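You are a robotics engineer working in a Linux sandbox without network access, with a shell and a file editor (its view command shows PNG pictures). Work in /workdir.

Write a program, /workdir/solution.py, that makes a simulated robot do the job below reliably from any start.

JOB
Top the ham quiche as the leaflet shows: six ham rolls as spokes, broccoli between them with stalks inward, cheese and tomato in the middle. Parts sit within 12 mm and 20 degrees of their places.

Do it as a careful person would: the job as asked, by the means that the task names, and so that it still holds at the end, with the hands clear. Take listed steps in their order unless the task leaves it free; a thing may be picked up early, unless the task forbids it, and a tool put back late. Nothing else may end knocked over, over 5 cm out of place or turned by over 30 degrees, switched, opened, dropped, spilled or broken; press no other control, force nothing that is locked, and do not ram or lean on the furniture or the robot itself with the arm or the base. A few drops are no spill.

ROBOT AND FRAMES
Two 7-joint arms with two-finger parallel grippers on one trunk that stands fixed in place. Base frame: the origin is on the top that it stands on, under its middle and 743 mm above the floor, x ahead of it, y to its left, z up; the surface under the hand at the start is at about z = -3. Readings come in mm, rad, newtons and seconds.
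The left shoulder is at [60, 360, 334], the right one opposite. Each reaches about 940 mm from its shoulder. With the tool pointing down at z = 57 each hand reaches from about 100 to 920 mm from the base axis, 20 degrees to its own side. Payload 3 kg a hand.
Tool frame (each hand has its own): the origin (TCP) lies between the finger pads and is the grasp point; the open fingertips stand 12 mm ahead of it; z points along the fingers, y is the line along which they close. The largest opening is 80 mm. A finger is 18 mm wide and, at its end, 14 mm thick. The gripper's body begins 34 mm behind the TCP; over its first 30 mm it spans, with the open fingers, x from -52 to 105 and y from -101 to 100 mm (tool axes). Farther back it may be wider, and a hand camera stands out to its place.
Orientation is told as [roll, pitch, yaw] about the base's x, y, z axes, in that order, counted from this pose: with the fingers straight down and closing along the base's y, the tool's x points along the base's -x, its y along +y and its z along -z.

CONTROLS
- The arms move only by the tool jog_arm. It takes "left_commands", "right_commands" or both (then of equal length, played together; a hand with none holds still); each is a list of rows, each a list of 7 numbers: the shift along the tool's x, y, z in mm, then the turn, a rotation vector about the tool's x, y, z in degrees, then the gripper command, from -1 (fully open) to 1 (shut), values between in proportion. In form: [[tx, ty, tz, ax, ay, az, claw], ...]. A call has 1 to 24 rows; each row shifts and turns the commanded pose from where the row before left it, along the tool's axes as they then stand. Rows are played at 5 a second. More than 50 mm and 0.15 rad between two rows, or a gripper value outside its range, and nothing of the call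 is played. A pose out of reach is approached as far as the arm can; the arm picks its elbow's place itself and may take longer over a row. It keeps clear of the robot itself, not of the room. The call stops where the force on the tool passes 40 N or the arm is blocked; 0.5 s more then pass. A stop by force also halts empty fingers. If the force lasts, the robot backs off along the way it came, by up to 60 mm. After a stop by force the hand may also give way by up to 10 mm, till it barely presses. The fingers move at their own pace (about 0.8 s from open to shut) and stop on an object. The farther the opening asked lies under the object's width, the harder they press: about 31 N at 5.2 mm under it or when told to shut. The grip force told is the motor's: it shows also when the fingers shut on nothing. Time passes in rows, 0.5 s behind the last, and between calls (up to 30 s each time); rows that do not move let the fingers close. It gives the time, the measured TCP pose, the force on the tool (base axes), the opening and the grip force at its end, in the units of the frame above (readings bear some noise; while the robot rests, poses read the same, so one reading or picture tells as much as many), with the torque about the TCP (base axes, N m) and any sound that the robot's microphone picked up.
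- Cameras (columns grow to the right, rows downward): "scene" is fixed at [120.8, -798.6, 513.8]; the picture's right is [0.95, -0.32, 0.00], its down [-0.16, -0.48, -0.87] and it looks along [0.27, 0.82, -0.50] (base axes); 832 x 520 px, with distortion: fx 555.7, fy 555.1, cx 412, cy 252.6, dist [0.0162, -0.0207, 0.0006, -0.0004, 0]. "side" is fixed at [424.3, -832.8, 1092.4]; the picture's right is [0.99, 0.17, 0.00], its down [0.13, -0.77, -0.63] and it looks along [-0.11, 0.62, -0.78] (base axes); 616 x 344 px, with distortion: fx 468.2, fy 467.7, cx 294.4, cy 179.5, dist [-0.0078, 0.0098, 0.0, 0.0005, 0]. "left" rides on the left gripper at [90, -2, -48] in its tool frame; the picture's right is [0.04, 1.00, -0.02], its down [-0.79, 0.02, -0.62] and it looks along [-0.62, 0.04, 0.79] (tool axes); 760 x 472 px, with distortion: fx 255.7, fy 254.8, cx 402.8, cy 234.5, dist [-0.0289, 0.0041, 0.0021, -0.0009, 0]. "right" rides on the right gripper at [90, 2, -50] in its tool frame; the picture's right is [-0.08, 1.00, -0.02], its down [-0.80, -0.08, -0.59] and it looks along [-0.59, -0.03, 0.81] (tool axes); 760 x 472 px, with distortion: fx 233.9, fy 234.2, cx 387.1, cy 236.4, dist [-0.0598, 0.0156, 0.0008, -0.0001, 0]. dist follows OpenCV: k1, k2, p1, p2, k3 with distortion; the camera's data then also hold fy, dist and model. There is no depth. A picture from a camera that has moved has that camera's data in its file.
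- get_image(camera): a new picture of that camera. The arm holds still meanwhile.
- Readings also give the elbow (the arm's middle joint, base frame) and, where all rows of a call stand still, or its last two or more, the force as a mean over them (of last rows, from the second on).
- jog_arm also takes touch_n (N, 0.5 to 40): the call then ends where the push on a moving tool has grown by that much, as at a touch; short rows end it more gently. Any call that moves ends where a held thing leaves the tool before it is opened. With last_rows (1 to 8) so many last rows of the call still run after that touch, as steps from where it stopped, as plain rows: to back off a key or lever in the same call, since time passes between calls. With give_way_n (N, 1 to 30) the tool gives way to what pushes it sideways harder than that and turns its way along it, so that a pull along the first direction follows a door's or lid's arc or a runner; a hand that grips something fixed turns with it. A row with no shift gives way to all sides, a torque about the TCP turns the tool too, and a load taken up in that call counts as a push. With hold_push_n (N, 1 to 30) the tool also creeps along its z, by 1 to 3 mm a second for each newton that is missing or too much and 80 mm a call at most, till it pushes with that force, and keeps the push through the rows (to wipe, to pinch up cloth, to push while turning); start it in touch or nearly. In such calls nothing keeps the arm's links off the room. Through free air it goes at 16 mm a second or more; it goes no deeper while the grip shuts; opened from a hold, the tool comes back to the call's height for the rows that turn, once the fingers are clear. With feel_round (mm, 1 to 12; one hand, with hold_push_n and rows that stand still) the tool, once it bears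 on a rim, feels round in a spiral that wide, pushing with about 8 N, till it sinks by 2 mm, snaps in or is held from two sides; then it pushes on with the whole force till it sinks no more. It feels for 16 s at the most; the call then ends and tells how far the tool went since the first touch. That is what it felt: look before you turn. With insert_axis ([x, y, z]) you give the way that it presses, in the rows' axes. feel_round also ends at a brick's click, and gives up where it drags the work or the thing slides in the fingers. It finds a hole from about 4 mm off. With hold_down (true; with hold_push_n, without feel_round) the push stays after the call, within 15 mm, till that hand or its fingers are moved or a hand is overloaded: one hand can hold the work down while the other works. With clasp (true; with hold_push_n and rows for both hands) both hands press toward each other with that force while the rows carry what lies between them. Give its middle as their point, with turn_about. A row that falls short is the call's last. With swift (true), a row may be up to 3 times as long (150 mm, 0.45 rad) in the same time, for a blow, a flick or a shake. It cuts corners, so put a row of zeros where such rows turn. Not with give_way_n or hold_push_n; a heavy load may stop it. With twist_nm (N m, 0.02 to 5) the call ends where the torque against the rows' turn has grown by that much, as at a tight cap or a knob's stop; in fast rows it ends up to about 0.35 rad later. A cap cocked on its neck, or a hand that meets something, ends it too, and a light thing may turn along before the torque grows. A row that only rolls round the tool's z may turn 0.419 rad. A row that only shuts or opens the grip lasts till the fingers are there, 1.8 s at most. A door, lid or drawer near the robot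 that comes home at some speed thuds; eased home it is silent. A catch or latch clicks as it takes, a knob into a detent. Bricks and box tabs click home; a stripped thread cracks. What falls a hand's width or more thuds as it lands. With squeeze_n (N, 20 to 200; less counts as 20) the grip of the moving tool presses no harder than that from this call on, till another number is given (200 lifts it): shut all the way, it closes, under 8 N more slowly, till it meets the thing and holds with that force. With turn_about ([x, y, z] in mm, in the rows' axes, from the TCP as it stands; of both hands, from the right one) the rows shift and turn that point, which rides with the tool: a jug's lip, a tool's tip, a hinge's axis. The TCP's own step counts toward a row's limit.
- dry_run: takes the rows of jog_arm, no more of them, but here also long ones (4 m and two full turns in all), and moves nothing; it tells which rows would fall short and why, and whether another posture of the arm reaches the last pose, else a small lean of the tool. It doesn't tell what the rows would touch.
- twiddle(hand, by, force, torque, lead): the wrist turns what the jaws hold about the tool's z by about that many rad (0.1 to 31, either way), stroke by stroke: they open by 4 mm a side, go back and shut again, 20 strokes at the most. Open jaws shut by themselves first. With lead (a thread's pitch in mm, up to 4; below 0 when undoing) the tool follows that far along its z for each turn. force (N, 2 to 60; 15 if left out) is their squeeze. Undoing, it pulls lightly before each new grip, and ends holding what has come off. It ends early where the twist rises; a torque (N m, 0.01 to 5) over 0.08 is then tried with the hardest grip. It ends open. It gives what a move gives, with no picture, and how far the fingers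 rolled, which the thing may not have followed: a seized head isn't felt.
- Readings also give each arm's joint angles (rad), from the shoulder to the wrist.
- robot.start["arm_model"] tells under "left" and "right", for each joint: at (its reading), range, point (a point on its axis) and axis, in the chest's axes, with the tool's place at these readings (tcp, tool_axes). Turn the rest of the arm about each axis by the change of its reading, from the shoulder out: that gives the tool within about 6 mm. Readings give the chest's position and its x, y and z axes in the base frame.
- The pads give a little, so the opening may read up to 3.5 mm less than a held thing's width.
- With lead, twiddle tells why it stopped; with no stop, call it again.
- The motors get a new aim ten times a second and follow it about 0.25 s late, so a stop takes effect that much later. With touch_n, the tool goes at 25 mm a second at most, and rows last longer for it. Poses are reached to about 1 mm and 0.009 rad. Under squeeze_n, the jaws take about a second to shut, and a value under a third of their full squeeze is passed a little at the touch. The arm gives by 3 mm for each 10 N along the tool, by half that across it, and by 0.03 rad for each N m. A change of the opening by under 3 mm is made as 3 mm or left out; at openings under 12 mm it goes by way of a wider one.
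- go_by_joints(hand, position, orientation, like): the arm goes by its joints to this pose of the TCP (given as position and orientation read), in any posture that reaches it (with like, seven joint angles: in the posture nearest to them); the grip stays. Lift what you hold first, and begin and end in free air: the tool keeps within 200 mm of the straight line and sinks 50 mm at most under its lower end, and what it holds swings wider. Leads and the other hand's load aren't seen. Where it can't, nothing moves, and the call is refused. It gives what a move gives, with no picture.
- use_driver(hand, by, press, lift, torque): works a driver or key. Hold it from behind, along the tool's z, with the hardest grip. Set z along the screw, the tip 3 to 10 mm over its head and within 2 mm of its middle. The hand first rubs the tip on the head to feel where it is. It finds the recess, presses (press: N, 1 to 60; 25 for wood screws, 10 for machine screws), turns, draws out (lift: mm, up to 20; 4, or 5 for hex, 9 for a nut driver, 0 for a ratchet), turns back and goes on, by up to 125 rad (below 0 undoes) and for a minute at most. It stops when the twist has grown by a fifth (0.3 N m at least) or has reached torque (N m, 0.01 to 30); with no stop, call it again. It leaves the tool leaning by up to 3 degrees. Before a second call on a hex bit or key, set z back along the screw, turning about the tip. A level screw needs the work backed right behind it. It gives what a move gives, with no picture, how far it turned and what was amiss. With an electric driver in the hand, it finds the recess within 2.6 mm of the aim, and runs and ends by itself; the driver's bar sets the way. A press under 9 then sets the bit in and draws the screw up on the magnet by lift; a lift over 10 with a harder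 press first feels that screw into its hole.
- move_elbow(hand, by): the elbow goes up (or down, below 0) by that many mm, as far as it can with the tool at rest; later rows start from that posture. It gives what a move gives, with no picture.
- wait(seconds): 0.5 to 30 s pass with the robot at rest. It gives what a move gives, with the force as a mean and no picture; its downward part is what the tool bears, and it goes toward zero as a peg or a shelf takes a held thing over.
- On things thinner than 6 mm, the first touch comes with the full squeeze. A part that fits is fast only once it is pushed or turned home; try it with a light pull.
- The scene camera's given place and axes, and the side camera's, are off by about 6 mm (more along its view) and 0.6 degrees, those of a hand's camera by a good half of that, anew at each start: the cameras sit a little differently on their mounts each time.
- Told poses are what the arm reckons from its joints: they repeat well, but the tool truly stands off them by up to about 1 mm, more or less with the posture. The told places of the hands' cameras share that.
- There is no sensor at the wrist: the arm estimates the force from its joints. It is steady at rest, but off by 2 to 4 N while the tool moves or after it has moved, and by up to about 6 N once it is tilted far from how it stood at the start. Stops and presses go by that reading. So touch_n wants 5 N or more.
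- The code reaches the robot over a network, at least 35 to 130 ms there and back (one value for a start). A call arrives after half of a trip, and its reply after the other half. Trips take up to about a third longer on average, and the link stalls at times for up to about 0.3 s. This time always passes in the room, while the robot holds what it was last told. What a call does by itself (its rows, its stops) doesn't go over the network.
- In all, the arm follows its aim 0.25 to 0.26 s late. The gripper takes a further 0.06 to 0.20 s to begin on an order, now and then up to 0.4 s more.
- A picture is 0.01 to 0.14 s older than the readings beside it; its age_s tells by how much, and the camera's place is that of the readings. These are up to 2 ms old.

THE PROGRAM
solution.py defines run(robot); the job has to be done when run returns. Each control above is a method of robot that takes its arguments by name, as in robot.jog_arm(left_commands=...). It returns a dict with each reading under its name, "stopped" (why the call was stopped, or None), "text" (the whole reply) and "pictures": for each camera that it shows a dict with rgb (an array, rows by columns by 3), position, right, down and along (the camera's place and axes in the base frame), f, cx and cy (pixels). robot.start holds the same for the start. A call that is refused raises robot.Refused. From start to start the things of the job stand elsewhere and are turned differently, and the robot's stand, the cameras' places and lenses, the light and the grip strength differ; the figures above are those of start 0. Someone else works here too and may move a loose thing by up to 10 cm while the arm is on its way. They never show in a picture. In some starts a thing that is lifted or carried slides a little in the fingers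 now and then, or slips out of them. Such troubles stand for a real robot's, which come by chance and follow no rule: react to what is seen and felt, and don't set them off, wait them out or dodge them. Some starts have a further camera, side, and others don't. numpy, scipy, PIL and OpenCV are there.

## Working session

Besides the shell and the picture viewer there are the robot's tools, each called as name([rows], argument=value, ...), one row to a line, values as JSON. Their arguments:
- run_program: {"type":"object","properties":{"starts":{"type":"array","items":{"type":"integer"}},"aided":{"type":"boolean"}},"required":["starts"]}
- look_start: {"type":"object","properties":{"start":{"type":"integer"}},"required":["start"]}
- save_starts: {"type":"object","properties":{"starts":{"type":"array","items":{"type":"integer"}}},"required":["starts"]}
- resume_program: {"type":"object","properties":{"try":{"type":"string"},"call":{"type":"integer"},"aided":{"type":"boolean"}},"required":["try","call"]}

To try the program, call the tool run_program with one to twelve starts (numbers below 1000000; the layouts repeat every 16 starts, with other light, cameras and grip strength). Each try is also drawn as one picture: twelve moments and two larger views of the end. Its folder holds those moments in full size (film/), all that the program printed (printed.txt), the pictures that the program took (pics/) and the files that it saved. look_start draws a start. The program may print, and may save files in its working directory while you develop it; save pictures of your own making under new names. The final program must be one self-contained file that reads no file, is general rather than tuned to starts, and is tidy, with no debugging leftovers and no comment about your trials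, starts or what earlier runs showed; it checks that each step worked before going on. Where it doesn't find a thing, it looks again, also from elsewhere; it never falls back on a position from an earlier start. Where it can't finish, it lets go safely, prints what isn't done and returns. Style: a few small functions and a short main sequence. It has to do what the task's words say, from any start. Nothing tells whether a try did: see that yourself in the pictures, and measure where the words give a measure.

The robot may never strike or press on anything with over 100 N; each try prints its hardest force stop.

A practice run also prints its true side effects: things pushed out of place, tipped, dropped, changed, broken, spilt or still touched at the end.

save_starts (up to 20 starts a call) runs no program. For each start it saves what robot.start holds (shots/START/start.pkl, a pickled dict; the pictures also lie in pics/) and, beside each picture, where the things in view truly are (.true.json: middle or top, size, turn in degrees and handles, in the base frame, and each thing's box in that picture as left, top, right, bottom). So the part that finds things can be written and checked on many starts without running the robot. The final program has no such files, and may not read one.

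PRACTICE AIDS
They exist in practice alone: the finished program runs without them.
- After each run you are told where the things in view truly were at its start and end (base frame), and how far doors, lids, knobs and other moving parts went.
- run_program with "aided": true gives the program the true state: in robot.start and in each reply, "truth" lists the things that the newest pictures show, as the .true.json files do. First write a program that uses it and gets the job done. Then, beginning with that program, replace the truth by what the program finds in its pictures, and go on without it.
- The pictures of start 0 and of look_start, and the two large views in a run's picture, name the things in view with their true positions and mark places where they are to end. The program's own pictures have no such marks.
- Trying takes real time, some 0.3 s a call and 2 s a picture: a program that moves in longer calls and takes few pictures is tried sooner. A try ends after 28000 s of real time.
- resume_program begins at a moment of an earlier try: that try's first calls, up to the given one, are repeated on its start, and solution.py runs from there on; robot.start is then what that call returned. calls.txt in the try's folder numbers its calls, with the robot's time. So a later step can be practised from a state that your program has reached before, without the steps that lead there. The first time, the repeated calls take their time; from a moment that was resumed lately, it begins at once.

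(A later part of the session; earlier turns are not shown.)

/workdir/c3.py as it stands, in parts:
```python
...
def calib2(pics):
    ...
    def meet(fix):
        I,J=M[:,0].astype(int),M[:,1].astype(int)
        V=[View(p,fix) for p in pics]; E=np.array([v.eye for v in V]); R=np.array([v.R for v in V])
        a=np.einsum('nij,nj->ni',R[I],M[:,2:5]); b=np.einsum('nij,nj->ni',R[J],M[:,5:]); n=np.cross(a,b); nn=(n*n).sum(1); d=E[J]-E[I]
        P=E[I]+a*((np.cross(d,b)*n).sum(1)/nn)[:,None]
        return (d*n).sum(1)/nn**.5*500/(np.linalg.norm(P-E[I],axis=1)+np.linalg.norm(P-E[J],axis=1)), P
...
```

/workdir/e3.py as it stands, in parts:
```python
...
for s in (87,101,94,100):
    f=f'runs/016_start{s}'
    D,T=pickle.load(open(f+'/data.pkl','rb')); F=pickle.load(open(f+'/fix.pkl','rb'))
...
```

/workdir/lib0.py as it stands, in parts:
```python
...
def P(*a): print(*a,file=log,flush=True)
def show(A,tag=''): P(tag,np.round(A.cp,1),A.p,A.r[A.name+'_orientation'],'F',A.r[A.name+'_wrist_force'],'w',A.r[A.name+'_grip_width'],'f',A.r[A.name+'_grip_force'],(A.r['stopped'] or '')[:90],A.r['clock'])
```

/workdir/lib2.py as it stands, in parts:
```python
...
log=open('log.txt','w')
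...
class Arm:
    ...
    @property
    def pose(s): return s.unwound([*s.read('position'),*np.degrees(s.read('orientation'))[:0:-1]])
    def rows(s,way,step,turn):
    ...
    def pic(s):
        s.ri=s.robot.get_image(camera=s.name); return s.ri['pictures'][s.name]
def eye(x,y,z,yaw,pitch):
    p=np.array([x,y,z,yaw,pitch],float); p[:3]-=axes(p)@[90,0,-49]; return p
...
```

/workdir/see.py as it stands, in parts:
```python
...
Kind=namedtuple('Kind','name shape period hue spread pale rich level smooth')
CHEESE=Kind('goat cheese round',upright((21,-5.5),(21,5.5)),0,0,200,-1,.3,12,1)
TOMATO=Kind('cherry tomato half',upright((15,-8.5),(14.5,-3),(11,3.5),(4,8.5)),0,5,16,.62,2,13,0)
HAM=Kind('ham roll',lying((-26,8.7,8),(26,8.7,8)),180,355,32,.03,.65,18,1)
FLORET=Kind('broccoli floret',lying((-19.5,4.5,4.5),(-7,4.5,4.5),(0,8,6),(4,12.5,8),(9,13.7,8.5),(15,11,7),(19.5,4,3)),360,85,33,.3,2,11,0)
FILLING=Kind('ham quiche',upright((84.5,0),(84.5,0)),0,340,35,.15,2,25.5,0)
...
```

```bash
cd /workdir && cat > core.py <<'E'
"""Tops the ham quiche in the leaflet's order: cheese, florets, ham rolls, tomato.

Lengths are mm and angles degrees, in the base frame. A hand's pose is
[x, y, z, yaw, pitch], where pitch leans the hand about its closing line.
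"""
from collections import namedtuple
from dataclasses import dataclass, replace
from itertools import combinations, product

import cv2
import numpy as np
from numpy.linalg import norm
from scipy import ndimage
from scipy.optimize import least_squares
from scipy.spatial import cKDTree
from scipy.spatial.transform import Rotation


class Trouble(Exception):
    """A step did not go as planned."""


# ---------------------------------------------------------------- geometry

def wrap(angle, period=360):
    return (angle + period / 2) % period - period / 2


def turned(points, yaw):
    cos, sin = np.cos(np.radians(yaw)), np.sin(np.radians(yaw))
    return np.asarray(points, float) @ [[cos, sin, 0], [-sin, cos, 0], [0, 0, 1]]


def apart(a, b):
    """Distance as seen from above."""
    return norm(np.asarray(a)[..., :2] - np.asarray(b)[..., :2], axis=-1)


def bearing(start, goal):
    return np.degrees(np.arctan2(goal[1] - start[1], goal[0] - start[0]))


def grid(middle, count, step):
    """A level square of points, count steps to each side of middle."""
    x, y = np.mgrid[-count:count + 1, -count:count + 1] * step
    return np.dstack([x, y, 0 * x]) + np.asarray(middle, float)


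def axes(pose):
    return Rotation.from_euler("yz", [pose[4], pose[3]], degrees=True).as_matrix() * [-1, 1, -1]


def standing(*rings):
    """A body round the z axis, from (radius, z)."""
    a = np.linspace(0, 2 * np.pi, 64, endpoint=False)
    return np.array([np.c_[r * np.cos(a), r * np.sin(a), z + 0 * a] for r, z in rings])


def lying(*rings):
    """A body round the x axis, from (x, half width, half height)."""
    a = np.linspace(0, 2 * np.pi, 24, endpoint=False)
    return np.array([np.c_[x + 0 * a, w * np.cos(a), h * np.sin(a)] for x, w, h in rings])


# ---------------------------------------------------------------- the things

# Pinched `along` from the part's middle, the hand turned by `turn` from the part's axis.
Grip = namedtuple("Grip", "along turn width cost")


@dataclass(eq=False)
class Kind:
    name: str
    shape: np.ndarray   # rings of points round its middle
    level: float        # height of its middle over what it lies on
    period: int         # the turn after which it looks the same
    hue: tuple          # middle and spread
    saturation: tuple   # least and most
    grips: list = ()
    count: int = 1
    radius: float = 0   # of its places on the quiche
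    azimuth: float = 0  # of the first of them


@dataclass(eq=False)
class Thing:
    kind: Kind
    at: np.ndarray
    yaw: float = 0
    score: float = 0

    def surface(self):
        rings = self.kind.shape
        return self.at + turned(np.linspace(rings[:-1], rings[1:], 30 // len(rings)), self.yaw).reshape(-1, 3)

    def near(self, other, distance, angle):
        return apart(self.at, other.at) < distance and abs(wrap(self.yaw - other.yaw, self.kind.period)) < angle


def round_grips(width):
    return [Grip(along, turn, width, abs(along) / 3) for along in (0, -5, 5) for turn in range(0, 180, 15)]


CHEESE = Kind("cheese round", standing((21, -5.5), (21, 5.5)), 6.5, 1, (0, 200), (-1, .3), round_grips(42.2))
TOMATO = Kind("tomato half", standing((15, -8.5), (14.5, -3), (11, 3.5), (4, 8.5)), 8.5, 1, (5, 16), (.62, 2),
              round_grips(28))
FLORET = Kind("broccoli floret", lying((-19.5, 4.5, 4.5), (-7, 4.5, 4.5), (0, 8, 6), (4, 12.5, 8), (9, 13.7, 8.5),
                                       (15, 11, 7), (19.5, 4, 3)) - [0, 0, 1.5], 8.5, 360, (85, 33), (.3, 2),
              [Grip(5, 0, 26.7, 0), Grip(11, 0, 26.7, 1), Grip(-12, 0, 9.2, 2), Grip(8.5, 30, 25.5, 2.5),
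               Grip(8.5, -30, 25.5, 2.5), Grip(0, 90, 38.5, 3)], 6, 59.5)
HAM = Kind("ham roll", lying((-26, 8.7, 8), (26, 8.7, 8)), 8, 180, (355, 32), (.03, .65),
           [Grip(along, 0, 18.5, abs(abs(along) - 7) / 3) for along in (7, -7, 0, 14, -14)], 6, 54, 30)
QUICHE = Kind("quiche", standing((84.5, 0), (84.5, 0)), 22.5, 1, (340, 35), (.15, 2))
PLATE = Kind("plate", standing((135.5, 0), (135.5, 0)), 24, 1, (187, 25), (.35, 2))
BOARD = Kind("board", np.array([[(130, 95, z), (-130, 95, z), (-130, -95, z), (130, -95, z)] for z in (-5, 5)]),
             5, 180, (135, 42), (.1, 2))
ORDER = CHEESE, FLORET, HAM, TOMATO

FILLING = 26.5                                                      # its height over the table
PROFILES = {QUICHE: ([86, 88, 95, 98, 118], [FILLING, 28.5, 43.5, 47, 47]),  # radii, heights
            PLATE: ([95, 101, 112, 136], [4, 10, 25, 25])}
FINGER_ROOM = 5.5   # florets go this much farther out, to let the fingers in with the ham
SQUEEZE = 3.2       # the jaws are asked to close this far under a part's width
LEAST_SCORE = .5


# ---------------------------------------------------------------- seeing

CLEAR_ROWS = 300    # the fingers show in the rows below


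def slopes(image):
    return cv2.Sobel(image, cv2.CV_32F, 1, 0, scale=1 / 8) + 1j * cv2.Sobel(image, cv2.CV_32F, 0, 1, scale=1 / 8)


def features(rgb, kind):
    """For each pixel the direction of its edge (as a doubled angle) and how well its colour suits kind."""
    rgb = cv2.GaussianBlur(rgb.astype(np.float32), (0, 0), .8)
    slope = slopes(np.log(rgb + 15))
    edge = (slope ** 2).sum(2) / ((abs(slope) ** 2).sum(2) + .004)
    hue, saturation, _ = cv2.split(cv2.cvtColor(rgb, cv2.COLOR_RGB2HSV))
    margins = [(kind.hue[1] - abs(wrap(hue - kind.hue[0]))) / 10,
               (saturation - kind.saturation[0]) * 10, (kind.saturation[1] - saturation) * 10]
    return np.dstack([edge.real, edge.imag, np.clip(.5 + np.min(margins, 0), 0, 1)]).astype(np.float32)


def template(kind, yaw, slant, count, step):
    """Weights for features() that score 1 on a perfect outline of kind, seen at a slant."""
    rings = turned(kind.shape, yaw)
    rings = (rings[..., :2] - rings[..., 2:] * slant)[..., ::-1] / step + count
    rings = np.int32(np.round((3 * rings + 1) * 16))
    inside = np.zeros((6 * count + 3,) * 2, np.float32)
    for pair in zip(rings, rings[1:]):
        cv2.fillConvexPoly(inside, cv2.convexHull(np.vstack(pair)), 1, shift=4)
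    inside = cv2.resize(inside, (2 * count + 1,) * 2, interpolation=cv2.INTER_AREA)
    outside = cv2.dilate(inside, np.ones((7, 7))) - inside
    edge = slopes(cv2.GaussianBlur(inside, (0, 0), .6)) ** 2
    edge /= abs(edge).sum()
    colour = inside / inside.sum() - .6 * outside / outside.sum()
    return np.dstack([edge.real, edge.imag, colour]).astype(np.float32) / 2


class View:
    """A picture of a hand camera, whose told place and axes are put right by `mount`."""

    def __init__(self, picture, mount):
        self.rgb, self.dist = picture["rgb"], np.array(picture["dist"], float)
        self.lens = np.array([[picture["f"], 0, picture["cx"]], [0, picture["fy"], picture["cy"]], [0, 0, 1]])
        told = np.array([picture["right"], picture["down"], picture["along"]]).T
        self.eye = picture["position"] + told @ mount[:3]
        self.axes = told @ Rotation.from_rotvec(mount[3:], degrees=True).as_matrix()

    def pixels(self, points):
        ray = (points - self.eye) @ self.axes
        flat = ray[..., :2] / np.maximum(ray[..., 2:], 1)
        r2 = np.minimum((flat ** 2).sum(-1, keepdims=True), 5)
        (k1, k2), skew = self.dist[:2], self.dist[[3, 2]]
        flat = flat * (1 + k1 * r2 + k2 * r2 ** 2 + 2 * flat @ skew[:, None]) + r2 * skew
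        return np.float32(flat * self.lens.diagonal()[:2] + self.lens[:2, 2])

    def slant(self, point):
        return (self.eye - point)[:2] / (self.eye - point)[2]

    def sees(self, point):
        column, row = self.pixels(point)
        return 25 < column < self.rgb.shape[1] - 25 and 15 < row < CLEAR_ROWS and norm(self.slant(point)) < 1.2

    def features(self, points, kind):
        return features(cv2.remap(self.rgb, self.pixels(points), None, cv2.INTER_LINEAR), kind)

    def matches(self, kind, middle, reach, step, least=-1):
        """What looks like kind within reach of middle and level with it, the best first."""
        size = int((norm(kind.shape, axis=2).max() + 6) / step) + 4
        points = grid(middle, reach // step + size, step)
        seen, points = self.features(points, kind), points[size:-size, size:-size]
        yaws = np.arange(0, kind.period, 4 if kind is BOARD else 6 * step)
        scores = np.array([cv2.matchTemplate(seen, template(kind, yaw, self.slant(middle), size, step), cv2.TM_CCORR)
                           for yaw in yaws])
        best, found = scores.max(0), []
        for i, j in np.argwhere((best == ndimage.maximum_filter(best, 30 // step)) & (best > least)):
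            rows, columns = slice(max(i - 3, 0), i + 4), slice(max(j - 3, 0), j + 4)
            yaw = yaws[scores[:, i, j].argmax()]
            turns = wrap(yaws - yaw, kind.period)
            weights = np.exp((scores[:, rows, columns] - best[i, j]) / .03) * (abs(turns) < 20)[:, None, None]
            weights = weights / weights.sum(dtype=float)
            found.append(Thing(kind, np.tensordot(weights.sum(0), points[rows, columns]),
                               yaw + weights.sum((1, 2)) @ turns, best[i, j]))
        return sorted(found, key=lambda thing: -thing.score)

    def refit(self, thing):
        return self.matches(thing.kind, thing.at, 14, 1)[0]


def distinct(things):
    """Of things that share a spot, the best."""
    kept = []
    for thing in sorted(things, key=lambda thing: -thing.score):
        if all(apart(thing.at, other.at) > 17 for other in kept):
            kept.append(thing)
    return kept


def triangulate(views, guess):
    """The guess, fitted in the views most nearly above it. It scores 0 unless two of them agree."""
    views = sorted((view for view in views if view.sees(guess.at)), key=lambda view: norm(view.slant(guess.at)))
    fits = [(view, view.refit(guess)) for view in views[:3]]
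    fits = [(view, fit) for view, fit in fits if fit.score > .8 * LEAST_SCORE]
    if len(fits) < 2:
        return replace(guess, score=0)
    lines = np.vstack([np.c_[np.eye(2), -view.slant(fit.at)] for view, fit in fits] + [[0, 0, .05]])
    shifts = np.concatenate([(fit.at - guess.at)[:2] for _, fit in fits] + [[0]])
    shift = np.linalg.lstsq(lines, shifts, rcond=None)[0]
    agreed = abs(lines @ shift - shifts).max() < 4 and abs(shift[2]) < 15
    best = max((fit for _, fit in fits), key=lambda fit: fit.score)
    return replace(best, at=guess.at + shift, score=best.score * agreed)


def shared_spots(pictures):
    """Rows of: the numbers of two pictures and, in each camera's axes, the ray to a spot that both show."""
    sift, found, rows = cv2.SIFT_create(2000, contrastThreshold=.015), [], []
    for view in (View(picture, np.zeros(6)) for picture in pictures):
        spots, looks = sift.detectAndCompute(view.rgb[:CLEAR_ROWS], None)
        flat = cv2.undistortPoints(cv2.KeyPoint_convert(spots) - .25, view.lens, view.dist)[:, 0]
        found.append((np.c_[flat, np.ones(len(flat))], looks))
    for (i, (rays_i, looks_i)), (j, (rays_j, looks_j)) in combinations(enumerate(found), 2):
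        rows += [(i, j, *rays_i[a.queryIdx], *rays_j[a.trainIdx])
                 for a, b in cv2.BFMatcher().knnMatch(looks_i, looks_j, k=2) if a.distance < .7 * b.distance]
    return np.array(rows)


def calibrate(pictures):
    """The camera mount that makes the rays to shared spots meet, and the points where they do."""
    def meet(mount):
        views = [View(picture, mount) for picture in pictures]
        eyes, turns = np.array([view.eye for view in views]), np.array([view.axes for view in views])
        i, j = spots[:, :2].astype(int).T
        a, b = np.einsum("nij,nj->ni", turns[i], spots[:, 2:5]), np.einsum("nij,nj->ni", turns[j], spots[:, 5:])
        across, way = np.cross(a, b), eyes[j] - eyes[i]
        points = eyes[i] + a * ((np.cross(way, b) * across).sum(1) / (across ** 2).sum(1))[:, None]
        depth = norm(points - eyes[i], axis=1) + norm(points - eyes[j], axis=1)
        return (way * across).sum(1) / norm(across, axis=1) * 500 / depth, points

    spots = shared_spots(pictures)
    miss, points = meet(np.zeros(6))
    spots = spots[(abs(miss) < 15) & (points[:, 2] > -60) & (points[:, 2] < 280)]
    mount = least_squares(lambda mount: np.r_[meet(mount)[0], mount / [3, 3, 3, .3, .3, .3]],
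                          np.zeros(6), loss="soft_l1", f_scale=.3).x
    miss, points = meet(mount)
    return mount, points[abs(miss) < 1]


# ---------------------------------------------------------------- the arms

FEET = {"left": (60, 360), "right": (60, -360)}
# The hand as boxes in tool axes, each reaching back from its z.
FINGER = (9.5, 14.5, 12.5), (11, 21, -8), (11, 28, -17)                # half width, thickness, z
BODY = ((-22, 22, 101, -34), (-33, 33, 104, -50), (-52, 0, 18, -45),   # x from, x to, half of y, z
        (0, 108, 22, -34), (-60, 60, 60, -110))


def room(pose, opening, points):
    """How far the nearest of the points is from the hand."""
    x, y, z = ((points - pose[:3]) @ axes(pose)).T
    out = abs(y) - opening / 2
    boxes = [(abs(x) - half, -out, out - thick, z - end) for half, thick, end in FINGER]
    boxes += [(low - x, x - high, abs(y) - half, z - end) for low, high, half, end in BODY]
    return np.max(boxes, axis=1).min(initial=30)


class Arm:
    def __init__(self, robot, name):
        self.robot, self.name, self.reply = robot, name, robot.start
        self.foot, self.side = FEET[name], np.sign(FEET[name][1])
        self.ready = np.array([350, 330 * self.side, 390, 0, 5.])
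        self.parked = np.array([230, 650 * self.side, 400, 60 * self.side, 0.])
        self.opening, self.mount = 80, np.zeros(6)
        self.adopt_reading()

    def read(self, what):
        return np.array(self.reply[f"{self.name}_{what}"])

    def adopt_reading(self):
        roll, pitch, yaw = self.read("orientation")
        self.pose = self.unwound([*self.read("position"), np.degrees(yaw), np.degrees(pitch)])
        self.axes = Rotation.from_euler("xyz", [roll, pitch, yaw]).as_matrix() * [-1, 1, -1]

    def twist(self, pose):
        """How far the wrist is turned from the middle of its range."""
        return wrap(pose[3] - bearing(self.foot, pose) + 45 * self.side)

    def unwound(self, pose):
        return np.array([*pose[:3], bearing(self.foot, pose) - 45 * self.side + self.twist(pose), pose[4]])

    def may_reach(self, pose):
        wrist = pose[:3] - 210 * axes(pose)[:, 2]
        return 292 < norm(wrist - [*self.foot, 334]) < 815 and abs(self.twist(pose)) < 160

    def rows(self, poses):
        rows, place, frame = [], self.pose[:3], self.axes
        for pose in poses:
            turn = Rotation.from_matrix(frame.T @ axes(pose)).as_rotvec(degrees=True)
            rows.append(np.r_[(pose[:3] - place) @ frame, turn, 1 - self.opening / 40].tolist())
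            place, frame = pose[:3], axes(pose)
        return {f"{self.name}_commands": rows}

    def reaches(self, way):
        return "every row is in reach" in self.robot.dry_run(**self.rows(way))["text"]

    def jog(self, poses, **options):
        self.reply = self.robot.jog_arm(**self.rows(poses), **options)
        self.pose, self.axes = poses[-1], axes(poses[-1])
        if self.reply["stopped"] or norm(self.read("position") - self.pose[:3]) > 12:
            self.adopt_reading()
            raise Trouble(self.reply["stopped"] or f"the {self.name} arm fell short")

    def move(self, *way, step=45, **options):
        poses = [self.pose]
        for goal in map(self.unwound, way):
            change = goal - poses[-1]
            count = int(np.ceil(max(norm(change[:3]) / step, norm(change[3:]) / 7.5)))
            poses += list(np.linspace(poses[-1], goal, count + 1)[1:])
        poses = poses[1:] + poses[-1:] * 2
        for first in range(0, len(poses), 24):
            self.jog(poses[first:first + 24], **options)

    def lower(self, pose, slack):
        """Goes down to pose, or to a light touch at most slack above it."""
        self.move([*pose[:2], self.pose[2], *pose[3:]], pose + [0, 0, 28, 0, 0])
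        try:
            self.move(pose, step=2, touch_n=5)
        except Trouble:
            if self.pose[2] > pose[2] + slack:
                raise

    def set_jaws(self, opening):
        self.opening = float(np.clip(opening, 0, 80))
        self.jog([self.pose])

    def holds(self):
        return self.read("grip_width") > self.opening + .6 and self.read("grip_force") > 2

    def picture(self):
        return self.robot.get_image(camera=self.name)["pictures"][self.name]

    def look(self):
        return View(self.picture(), self.mount)

    def tour(self, poses):
        """Pictures from those of the poses that are in reach."""
        pictures = []
        for pose in map(self.unwound, poses):
            if self.reaches(np.linspace(self.pose, pose, 8)):
                self.move(pose)
                pictures.append(self.picture())
        return pictures


# ---------------------------------------------------------------- what lies where

class Scene:
    def __init__(self):
        self.table = 0.
        self.dishes = {}                # the quiche, the plate and the board
        self.loose = []                 # parts off the quiche
        self.laid = []                  # parts on it
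        self.tall = np.zeros((0, 3))    # points on the leaflet and other tall things
        self.phase = 0.                 # how the pattern is turned

    @property
    def middle(self):
        return self.dishes[QUICHE].at

    def ground(self, points, dishes=None):
        """Height of the table, the dishes and the robot's feet at these points."""
        heights = [140. * (apart(points, foot) < 55) for foot in (*FEET.values(), (-10, 0))]
        for dish in dishes or self.dishes.values():
            if dish.kind is BOARD:
                heights.append(10. * (abs(turned(points - dish.at, -dish.yaw))[..., :2] < [130, 95]).all(-1))
            else:
                heights.append(np.interp(apart(points, dish.at), *PROFILES[dish.kind], right=0))
        return self.table + np.max(heights, 0)

    def obstacles(self, middle, part):
        """Points of everything round middle but the part."""
        points = np.vstack([grid(middle, 25, 2).reshape(-1, 3), grid(middle, 25, 8).reshape(-1, 3)])
        points[:, 2] = self.ground(points)
        walls = [points - [0, 0, depth] for depth in (0, 10, 20, 35, 60, 90, 120)]
        points = np.vstack(walls + [other.surface() for other in self.loose + self.laid if other is not part])
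        return points[points[:, 2] > self.table]

    def covered(self, part):
        """Whether it lies under the rim of a dish."""
        return self.ground(part.surface()).max() > part.at[2] + 14

    def find_dishes(self, views):
        for kind in QUICHE, PLATE, BOARD:
            found = [(dish, view) for view in views
                     for dish in view.matches(kind, [300, view.eye[1], self.table + kind.level], 240, 3, .42)
                     if view.sees(dish.at)]
            if found:
                dish, view = max(found, key=lambda pair: pair[0].score - .2 * norm(pair[1].slant(pair[0].at)))
                self.dishes[kind] = view.matches(kind, dish.at, 12, 2)[0]

    def find_loose(self, views):
        found = []
        for kind in ORDER:
            guesses = distinct(guess for view in views
                               for guess in view.matches(kind, [*view.eye[:2], self.table + 13], 320, 2, .36)
                               if apart(guess.at, self.middle) > 110)
            found += [triangulate(views, guess) for guess in guesses[:kind.count + 10]]
        found = distinct(part for part in found if part.score > LEAST_SCORE and not self.is_print(part))
        for part in found:
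            floor = self.ground(part.surface())
            part.at[2] = np.clip(part.at[2] - part.kind.level, floor.min(), floor.max()) + part.kind.level
        unseen = [part for part in self.loose if sum(view.sees(part.at) for view in views) < 3]
        self.loose = distinct(found + [replace(part, score=0) for part in unseen])

    def is_print(self, part):
        """The plate's printed fruit can pass for anything but a floret."""
        return part.kind is not FLORET and PLATE in self.dishes and apart(part.at, self.dishes[PLATE].at) < 135

    def find_laid(self, view):
        quiche = view.matches(QUICHE, self.middle, 40, 2)[0]
        if apart(quiche.at, self.middle) > 30:
            raise Trouble("the quiche is not where it was")
        self.dishes[QUICHE], self.laid = quiche, []
        for kind in ORDER:
            guesses = view.matches(kind, [*self.middle[:2], self.places(kind)[0].at[2]], 100, 1, .3)
            self.laid += distinct(part for part in map(view.refit, guesses[:kind.count + 2])
                                  if part.score > .42 and apart(part.at, self.middle) < 105)[:kind.count]

    def places(self, kind, farther=0):
        height = self.table + FILLING + kind.level + (2 * CHEESE.level if kind is TOMATO else 0)
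        yaws = self.phase + kind.azimuth + 60 * np.arange(kind.count)
        return [Thing(kind, turned([kind.radius + farther, 0, 0], yaw) + [*self.middle[:2], height], yaw)
                for yaw in yaws]

    def sits(self, part, place):
        return part.kind is place.kind and part.near(place, 9.5 if part.kind.radius else 6, 15)

    def open_places(self, kind):
        """Where parts of kind are still to be put."""
        aims = self.places(kind, FINGER_ROOM if kind is FLORET else 0)
        return [aim for aim, place in zip(aims, self.places(kind))
                if not any(self.sits(part, place) for part in self.laid)]

    def spare(self, kind):
        """The parts of kind that lie badly on the quiche, or else those off it, the hardest to reach first."""
        astray = [part for part in self.laid
                  if part.kind is kind and not any(self.sits(part, place) for place in self.places(kind))]
        loose = [part for part in self.loose if part.kind is kind][:len(self.open_places(kind))]
        return astray or sorted(loose, key=lambda part: apart(part.at, list(FEET.values())).min())

    def resting_spots(self, part):
        """Free, flat spots on the plate or the board, where a part can be put down to be taken anew."""
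        points = np.vstack([grid(dish.at, 3, 35).reshape(-1, 3) for dish in self.dishes.values()])
        spots = []
        for point in points:
            floor = self.ground(grid(point, 1, 28)) - self.table
            if (np.ptp(floor) == 0 and 0 < floor.max() < 15 and apart(point, part.at) > 40
                    and all(apart(point, other.at) > 55 for other in self.loose if other is not part)):
                at = np.array([*point[:2], self.table + floor.max() + part.kind.level])
                spots += [Thing(part.kind, at, yaw) for yaw in range(0, part.kind.period, 30)]
        return spots

    def above(self, pose):
        return np.array([*pose[:2], max(pose[2], self.table + 90), *pose[3:]])

    def route(self, arm, start, goal):
        """A way to above goal: the hand turns upright in a lane between the robot and the leaflet."""
        start, goal = arm.unwound(self.above(start)), arm.unwound(self.above(goal))
        lane = np.linspace(start, goal, 6) * [1, 1, 1, 1, 0]
        round_foot = arm.foot[0] + np.sqrt(np.maximum(305 ** 2 - (lane[:, 1] - arm.foot[1]) ** 2, 0))
        lane[:, 0] = np.maximum(round_foot, np.clip(self.middle[0], 275, 350))
        return [start, *lane, goal]

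    def allows(self, arm, pose):
        """Whether the pose may be in reach and keeps off the leaflet and what stands behind it."""
        wrist = pose[:3] - 300 * axes(pose)[:, 2]
        return (arm.may_reach(pose) and wrist[0] < max(self.middle[0] + 200, pose[0] + 1)
                and room(pose, 80, self.tall[apart(self.tall, pose) < 300]) > 15)


# ---------------------------------------------------------------- choosing a hold

Hold = namedtuple("Hold", "grip flip pitch lift")
Move = namedtuple("Move", "arm part hold pick_room place place_room")


def hand_pose(hold, part):
    """Where the hand is when it has this hold on the part."""
    yaw, lean = part.yaw + hold.grip.turn + hold.flip, np.radians(hold.pitch)
    shift_way = part.yaw + (hold.grip.turn if part.kind.period == 1 else 0)
    height = hold.lift - part.kind.level + 12.6 * np.cos(lean) + 9 * abs(np.sin(lean))
    at = part.at + turned([hold.grip.along, 0, 0], shift_way) + turned([6 * np.sin(lean), 0, height], yaw)
    return np.array([*at, yaw, hold.pitch])


def room_for(hold, part, obstacles):
    tips = part.at[2] - part.kind.level + hold.lift
    return room(hand_pose(hold, part), hold.grip.width, obstacles[obstacles[:, 2] > tips - 1])


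def holds(scene, arm, part):
    """The holds for which there is room, each with that room, the surest first."""
    obstacles, found = scene.obstacles(part.at, part), []
    for grip, flip, pitch in product(part.kind.grips, (0, 180), (0, 10, 20, -15, 30, 40, 48)):
        for lift in 2.5, 5:
            hold = Hold(grip, flip, pitch, lift)
            pose = hand_pose(hold, part)
            if scene.allows(arm, pose) and (free := room_for(hold, part, obstacles)) > 3.5:
                step = np.ptp(scene.ground(pose[:3] + np.outer([-.5, .5], grip.width * axes(pose)[:, 1])))
                cost = grip.cost + abs(pitch) / 15 + lift / 2 + step / 2 + 20 / free + abs(arm.twist(pose)) / 200
                found.append((cost, hold, free))
    return [(hold, free) for _, hold, free in sorted(found)]


def set_downs(scene, arm, hold, targets):
    """The hand's poses that put the held part on one of the targets, each with its room, the best first."""
    found = []
    for target, obstacles in targets:
        for turn in range(0, 360, max(target.kind.period, 30)):
            goal = replace(target, at=target.at + [0, 0, 1], yaw=target.yaw + turn)
            pose = hand_pose(hold, goal)
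            if scene.allows(arm, pose) and (free := room_for(hold, goal, obstacles)) > -3:
                found.append((20 / (free + 5) + abs(arm.twist(pose)) / 200, pose, free))
    return [(pose, free) for _, pose, free in sorted(found, key=lambda entry: entry[0])]


def plan(scene, arm, part, targets):
    """A Move of the part to one of the targets that this arm can make, or None."""
    targets, out_of_reach = [(target, scene.obstacles(target.at, part)) for target in targets], set()
    for hold, pick_room in holds(scene, arm, part):
        pick, posture = hand_pose(hold, part), (hold.grip.turn, hold.flip, hold.pitch)
        way = [*scene.route(arm, arm.pose, pick), pick]
        if posture not in out_of_reach and arm.reaches(way):
            for place, place_room in set_downs(scene, arm, hold, targets)[:4]:
                if arm.reaches([*way, *scene.route(arm, pick, place), place]):
                    return Move(arm, part, hold, pick_room, place, place_room)
        out_of_reach.add(posture)
    return None


# ---------------------------------------------------------------- the job

SURVEY = (260, 480, 30), (340, 380, 8), (260, 200, 30), (340, 110, 8), (280, -40, 25)  # x, y to its side, pitch


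class Cook:
    def __init__(self, robot):
        self.arms = [Arm(robot, name) for name in FEET]
        self.arm = None     # the one at work; the other is parked
        self.scene = Scene()
        self.plate_goals = None

    def travel(self, goal):
        self.arm.move(*self.scene.route(self.arm, self.arm.pose, goal))

    def use(self, arm):
        """Parks the arm at work and brings out this one."""
        if arm is self.arm:
            return
        if self.arm:
            self.travel(self.arm.ready)
            self.arm.move(self.arm.parked)
        self.arm = arm
        if arm:
            arm.move(arm.ready)

    def nearest_arms(self, point):
        return sorted(self.arms, key=lambda arm: apart(point, arm.foot) - 150 * (arm is self.arm))

    def facing_quiche(self, distance, yaw, pitch):
        """The pose in which the hand's camera has the quiche in the clear part of its picture."""
        pose = np.array([*self.scene.middle, yaw, pitch])
        pose[:3] -= axes(pose) @ [90 - .47 * distance, 0, .88 * distance - 49]
        return pose

    def survey_pictures(self):
        self.arm.opening = 80
        return self.arm.tour([x, y * self.arm.side, 320, 0, pitch] for x, y, pitch in SURVEY)

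    def set_up(self):
        """Calibrates both hands' cameras and finds the table's height, the dishes, the parts and the leaflet."""
        scene, heights, views = self.scene, [], {}
        for arm in self.arms:
            arm.move([*arm.pose[:2], 400, 0, 0])
        for arm in self.arms:
            arm.move(arm.ready, arm.parked)
        for arm in self.arms:
            self.use(arm)
            pictures = self.survey_pictures()
            scene.find_dishes([View(picture, arm.mount) for picture in pictures])
            if QUICHE not in scene.dishes:
                raise Trouble("no quiche in sight")
            ahead = [[330, scene.middle[1] + y * arm.side, 330, 0, -25] for y in (-120, -20, 80)]
            about = [self.facing_quiche(distance, -yaw * arm.side, pitch)
                     for distance, yaw, pitch in ((230, -50, 0), (200, 100, 0), (260, 170, 5), (210, 0, 27))]
            arm.mount, points = calibrate(pictures + arm.tour(ahead + about))
            heights.append(np.median(points[apart(points, scene.middle) < 70, 2]) + 1 - FILLING)
            scene.tall = np.vstack([scene.tall, points[(points[:, 2] > 60) & (points[:, 0] > 150)]])
            views[arm] = [View(picture, arm.mount) for picture in pictures]
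        scene.table = np.mean(heights)
        scene.tall = scene.tall[cKDTree(scene.tall).query_ball_point(scene.tall, 25, return_length=True) > 4]
        for arm in self.arms:
            scene.find_dishes(views[arm])
            scene.find_loose(views[arm])
        self.inspect()

    def survey(self, arm):
        self.use(arm)
        self.travel(arm.ready)
        views = [View(picture, arm.mount) for picture in self.survey_pictures()]
        self.scene.find_dishes(views)
        self.scene.find_loose(views)
        self.inspect()

    def inspect(self):
        self.travel(self.facing_quiche(210, 0, 27))
        self.arm.set_jaws(80)
        self.scene.find_laid(self.arm.look())

    def let_go(self, gap):
        if self.arm.holds():
            self.arm.set_jaws(self.arm.read("grip_width") + 1 + gap)
        self.arm.move(self.scene.above(self.arm.pose), step=12)

    def pick(self, move):
        """Looks at the part from close by and takes hold of it."""
        arm, width = self.arm, move.hold.grip.width
        arm.opening = width + np.clip(move.pick_room, 5, 14)
        self.travel(hand_pose(move.hold, move.part))
        part = arm.look().refit(move.part)
        if part.score < .8 * LEAST_SCORE or not part.near(move.part, 7, 15):
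            raise Trouble(f"the {part.kind.name} is not where it was")
        arm.lower(hand_pose(move.hold, part), slack=2.5)
        for opening in width - SQUEEZE, width - 2 * SQUEEZE:
            arm.set_jaws(opening)
            if arm.holds():
                return
        raise Trouble(f"the fingers missed the {part.kind.name}")

    def put(self, move):
        """Carries the held part over and lowers it; if that fails, takes it back."""
        arm, scene, origin = self.arm, self.scene, self.arm.pose
        try:
            arm.move(scene.above(origin), step=15)
            self.travel(move.place)
            if apart(move.place, scene.middle) < 100:
                if apart(arm.look().matches(QUICHE, scene.middle, 60, 2)[0].at, scene.middle) > 12:
                    raise Trouble("the quiche is not where it was")
            if not arm.holds():
                raise Trouble(f"the {move.part.kind.name} slipped out")
            arm.lower(move.place, slack=9)
        except Trouble:
            if arm.holds():
                self.travel(origin)
                arm.lower(origin, slack=30)
            raise

    def transfer(self, move):
        try:
            self.pick(move)
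            self.scene.loose = [part for part in self.scene.loose if part is not move.part]
            self.put(move)
        finally:
            self.let_go(np.clip(move.place_room, 3, 10))

    def find_move(self, parts, targets_for):
        for part in parts:
            for arm in self.nearest_arms(part.at):
                if not self.scene.covered(part) and holds(self.scene, arm, part):
                    self.use(arm)
                    if move := plan(self.scene, arm, part, targets_for(part)):
                        return move
        return None

    def slide_plate(self, florets):
        """Pushes the plate a little way from inside, to lay bare what is under its rim."""
        scene, plate = self.scene, self.scene.dishes[PLATE]
        if self.plate_goals is None:
            self.plate_goals = [plate.at + turned([43, 0, 0], yaw) for yaw in range(0, 360, 15)]
        hiding = florets[0].at if florets else scene.middle
        for goal in sorted(self.plate_goals, key=lambda goal: -apart(goal, hiding)):
            rim = Thing(PLATE, goal).surface()
            others = [dish for dish in scene.dishes.values() if dish is not plate]
            if scene.ground(rim, others).max() > scene.table or (apart(scene.tall, goal) < 190).any():
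                continue
            way = bearing(plate.at, goal)
            for arm, pitch, flip in product(self.nearest_arms(plate.at), (0, 15), (0, 180)):
                start, end = ([*(at + turned([out, 0, 0], way))[:2], scene.table + 27, way + flip, pitch]
                              for at, out in ((plate.at, 65), (goal, 89)))
                start, end = np.array(start), np.array(end)
                if not (scene.allows(arm, start) and scene.allows(arm, end)):
                    continue
                self.use(arm)
                if arm.reaches([*scene.route(arm, arm.pose, start), start, end]):
                    self.plate_goals = [other for other in self.plate_goals if apart(other, goal) > 50]
                    arm.opening = 40
                    self.travel(start)
                    arm.lower(start, slack=0)
                    arm.move(end, step=4, touch_n=9)
                    arm.move(end + .1 * (start - end))
                    return True
        return False

    def step(self, kind):
        """One step toward filling the places of kind. False if none is left to try."""
        scene, parts = self.scene, self.scene.spare(kind)
        if move := self.find_move(parts, lambda part: scene.open_places(kind)):
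            self.transfer(move)
            self.inspect()
        elif move := self.find_move(parts, scene.resting_spots):
            self.transfer(move)
            self.survey(self.nearest_arms(move.place)[0])
        elif kind is FLORET and PLATE in scene.dishes and self.slide_plate(parts):
            self.survey(self.nearest_arms(scene.dishes[PLATE].at)[0])
        else:
            return False
        return True

    def complete(self, kind):
        """Fills the places of kind. After trouble, or with nothing left to try, it looks everything over anew."""
        stale, stuck = False, 0
        for _ in range(2 * kind.count + 6):
            try:
                if stale:
                    for arm in sorted(self.arms, key=lambda arm: arm is not self.arm):
                        self.survey(arm)
                if not self.scene.open_places(kind):
                    return True
                stale = not self.step(kind)
                stuck = stuck + 1 if stale else 0
                if stuck > 1:
                    break
            except Trouble as trouble:
                print(f"{kind.name}: {trouble}; looking again")
                stale = True
        return not self.scene.open_places(kind)


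def run(robot):
    cook = Cook(robot)
    try:
        cook.set_up()
        for kind in ORDER + ORDER:
            if not cook.complete(kind):
                raise Trouble(f"a {kind.name} could not be put in its place")
        print("The quiche is topped.")
    except (Trouble, robot.Refused) as trouble:
        print(f"Not done: {trouble}")
    cook.use(None)
E
cat > e4.py <<'E'
import pickle,glob,time,sys
from core import *
NAMES={'goat cheese round':CHEESE,'cherry tomato half':TOMATO,'ham roll':HAM,'broccoli floret':FLORET,'ham quiche':QUICHE,'floret plate':PLATE,'ham board':BOARD}
for f in sorted(glob.glob(sys.argv[1])):
    D,T=pickle.load(open(f+'/data.pkl','rb')); F=pickle.load(open(f+'/fix.pkl','rb'))
    sc=Scene(); sc.table=np.mean([F[a][1] for a in F])-25.5; t0=time.time()
    for a in ('left','right'):
        V=[View(d['pic'],F[a][0]) for d in D if d['arm']==a and d['tag']=='survey']
        sc.find_dishes(V); sc.find_loose(V)
        if a=='left': first=sc.loose
    o=f'{f[9:]} {time.time()-t0:.0f}s'; left=sc.loose+list(sc.dishes.values()); E=[]
    for t in T:
        if t['name'] not in NAMES: continue
        m=[p for p in left if p.kind is NAMES[t['name']] and apart(p.at,t['centre'])<10]
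        if not m: o+=f" | MISS {t['name']} {t['centre']}"; continue
        p=m[0]; left.remove(p); e=p.at-t['centre']; y=wrap(p.yaw-t['yaw'],p.kind.period)
        if p.kind not in ORDER: e[2]=0
        E.append(e)
        if abs(e).max()>2.5 or abs(y)>5: o+=f" | {t['name']} {e.round(1)} {y:.0f}"
    for p in left: o+=f' | FALSE {p.kind.name} {p.at.round()} {max([p.score]+[q.score for q in first if apart(q.at,p.at)<1]):.2f}'
    print(o,np.std(E,0).round(1),flush=True)
E
time python3 e4.py 'runs/016*'
```

```text
start100 15s | broccoli floret [-1.  -3.   0.4] -4 | cherry tomato half [2.  0.1 4.3] 0 | MISS broccoli floret [190.0, 360.0, 3.0] | FALSE ham roll [503. 102.   3.] 0.53 | FALSE ham roll [129. 271.   3.] 0.50 [1.  1.  1.1]
start101 15s | MISS goat cheese round [10.0, -243.0, 8.0] | cherry tomato half [ 2.3 -1.   3.9] 0 | FALSE ham roll [201. 518.   4.] 0.50 [0.8 0.7 0.9]
start87 18s | MISS broccoli floret [64.0, 212.0, 3.0] [0.7 0.6 0.5]
start88 15s | MISS broccoli floret [164.0, 246.0, 7.0] | MISS broccoli floret [313.0, 62.0, 7.0] | broccoli floret [ 0.2 -0.5  0.8] -6 | FALSE broccoli floret [288. 225.  12.] 0.55 [1.  0.7 0.4]
start89 14s | MISS broccoli floret [404.0, 526.0, 8.0] | FALSE ham roll [262. 415.   7.] 0.55 [0.8 0.4 0.3]
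start90 17s | MISS broccoli floret [279.0, 50.0, 5.0] | FALSE broccoli floret [288.  45.   9.] 0.56 | FALSE ham roll [191. -99.   5.] 0.55 | FALSE ham roll [106. 458.   5.] 0.52 [0.6 0.7 0.6]
start91 15s [0.5 0.7 0.2]
start92 15s | FALSE ham roll [ 331. -259.    9.] 0.61 | FALSE ham roll [ 241. -458.   12.] 0.60 | FALSE ham roll [ 362. -255.    8.] 0.57 | FALSE ham roll [104. 462.   8.] 0.57 | FALSE ham roll [ 90. 481.   8.] 0.52 [0.6 0.6 0.3]
start93 13s | broccoli floret [-0.7 -4.3 -0.1] -2 [0.8 1.3 0.5]
start94 16s | FALSE broccoli floret [213. 369.   7.] 0.56 | FALSE ham roll [ 20. 266.  -1.] 0.55 | FALSE ham roll [470.  19.  -1.] 0.55 [0.7 0.6 0.4]
start95 15s [0.8 0.6 0.3]
start96 15s | MISS broccoli floret [311.0, 192.0, 6.0] [0.5 0.8 0.3]
real	3m2.789s
user	3m2.658s
sys	0m0.604s
```

```bash
cd /workdir && cat > e5.py <<'E'
import pickle,glob,time,sys
from core import *
rows=[]
for s,arm,k,c in ((101,'right',CHEESE,(10,-243,8)),(88,'left',FLORET,(288,225,12)),(89,'left',FLORET,(404,526,8)),(94,'left',FLORET,(213,369,7)),(93,'left',FLORET,(175,406,9)),(92,'right',HAM,(331,-259,9))):
    f=f'runs/016_start{s}'
    D,T=pickle.load(open(f+'/data.pkl','rb')); F=pickle.load(open(f+'/fix.pkl','rb')); c=np.array(c,float); ims=[]
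    for d in D:
        if d['arm']==arm and d['tag']=='survey':
            v=View(d['pic'],F[arm][0]); m=v.refit(Thing(k,c)); G=grid(c,70,.5)
            im=cv2.remap(v.rgb,v.pixels(G),None,1); cue=(v.features(G,k)[...,2:]*[255,255,255]).astype(np.uint8)
            cv2.putText(im,'%d %.2f'%(v.sees(c),m.score),(2,12),0,.45,(255,255,255)); cv2.circle(im,tuple(np.int32((m.at-c)[1::-1]*2+70).tolist()),3,(255,0,0),-1); ims+=[im,cue]
    rows.append(np.hstack(ims))
cv2.imwrite('a.png',np.vstack(rows)[...,::-1])
E
python3 e5.py
```

```text
(no output)
```

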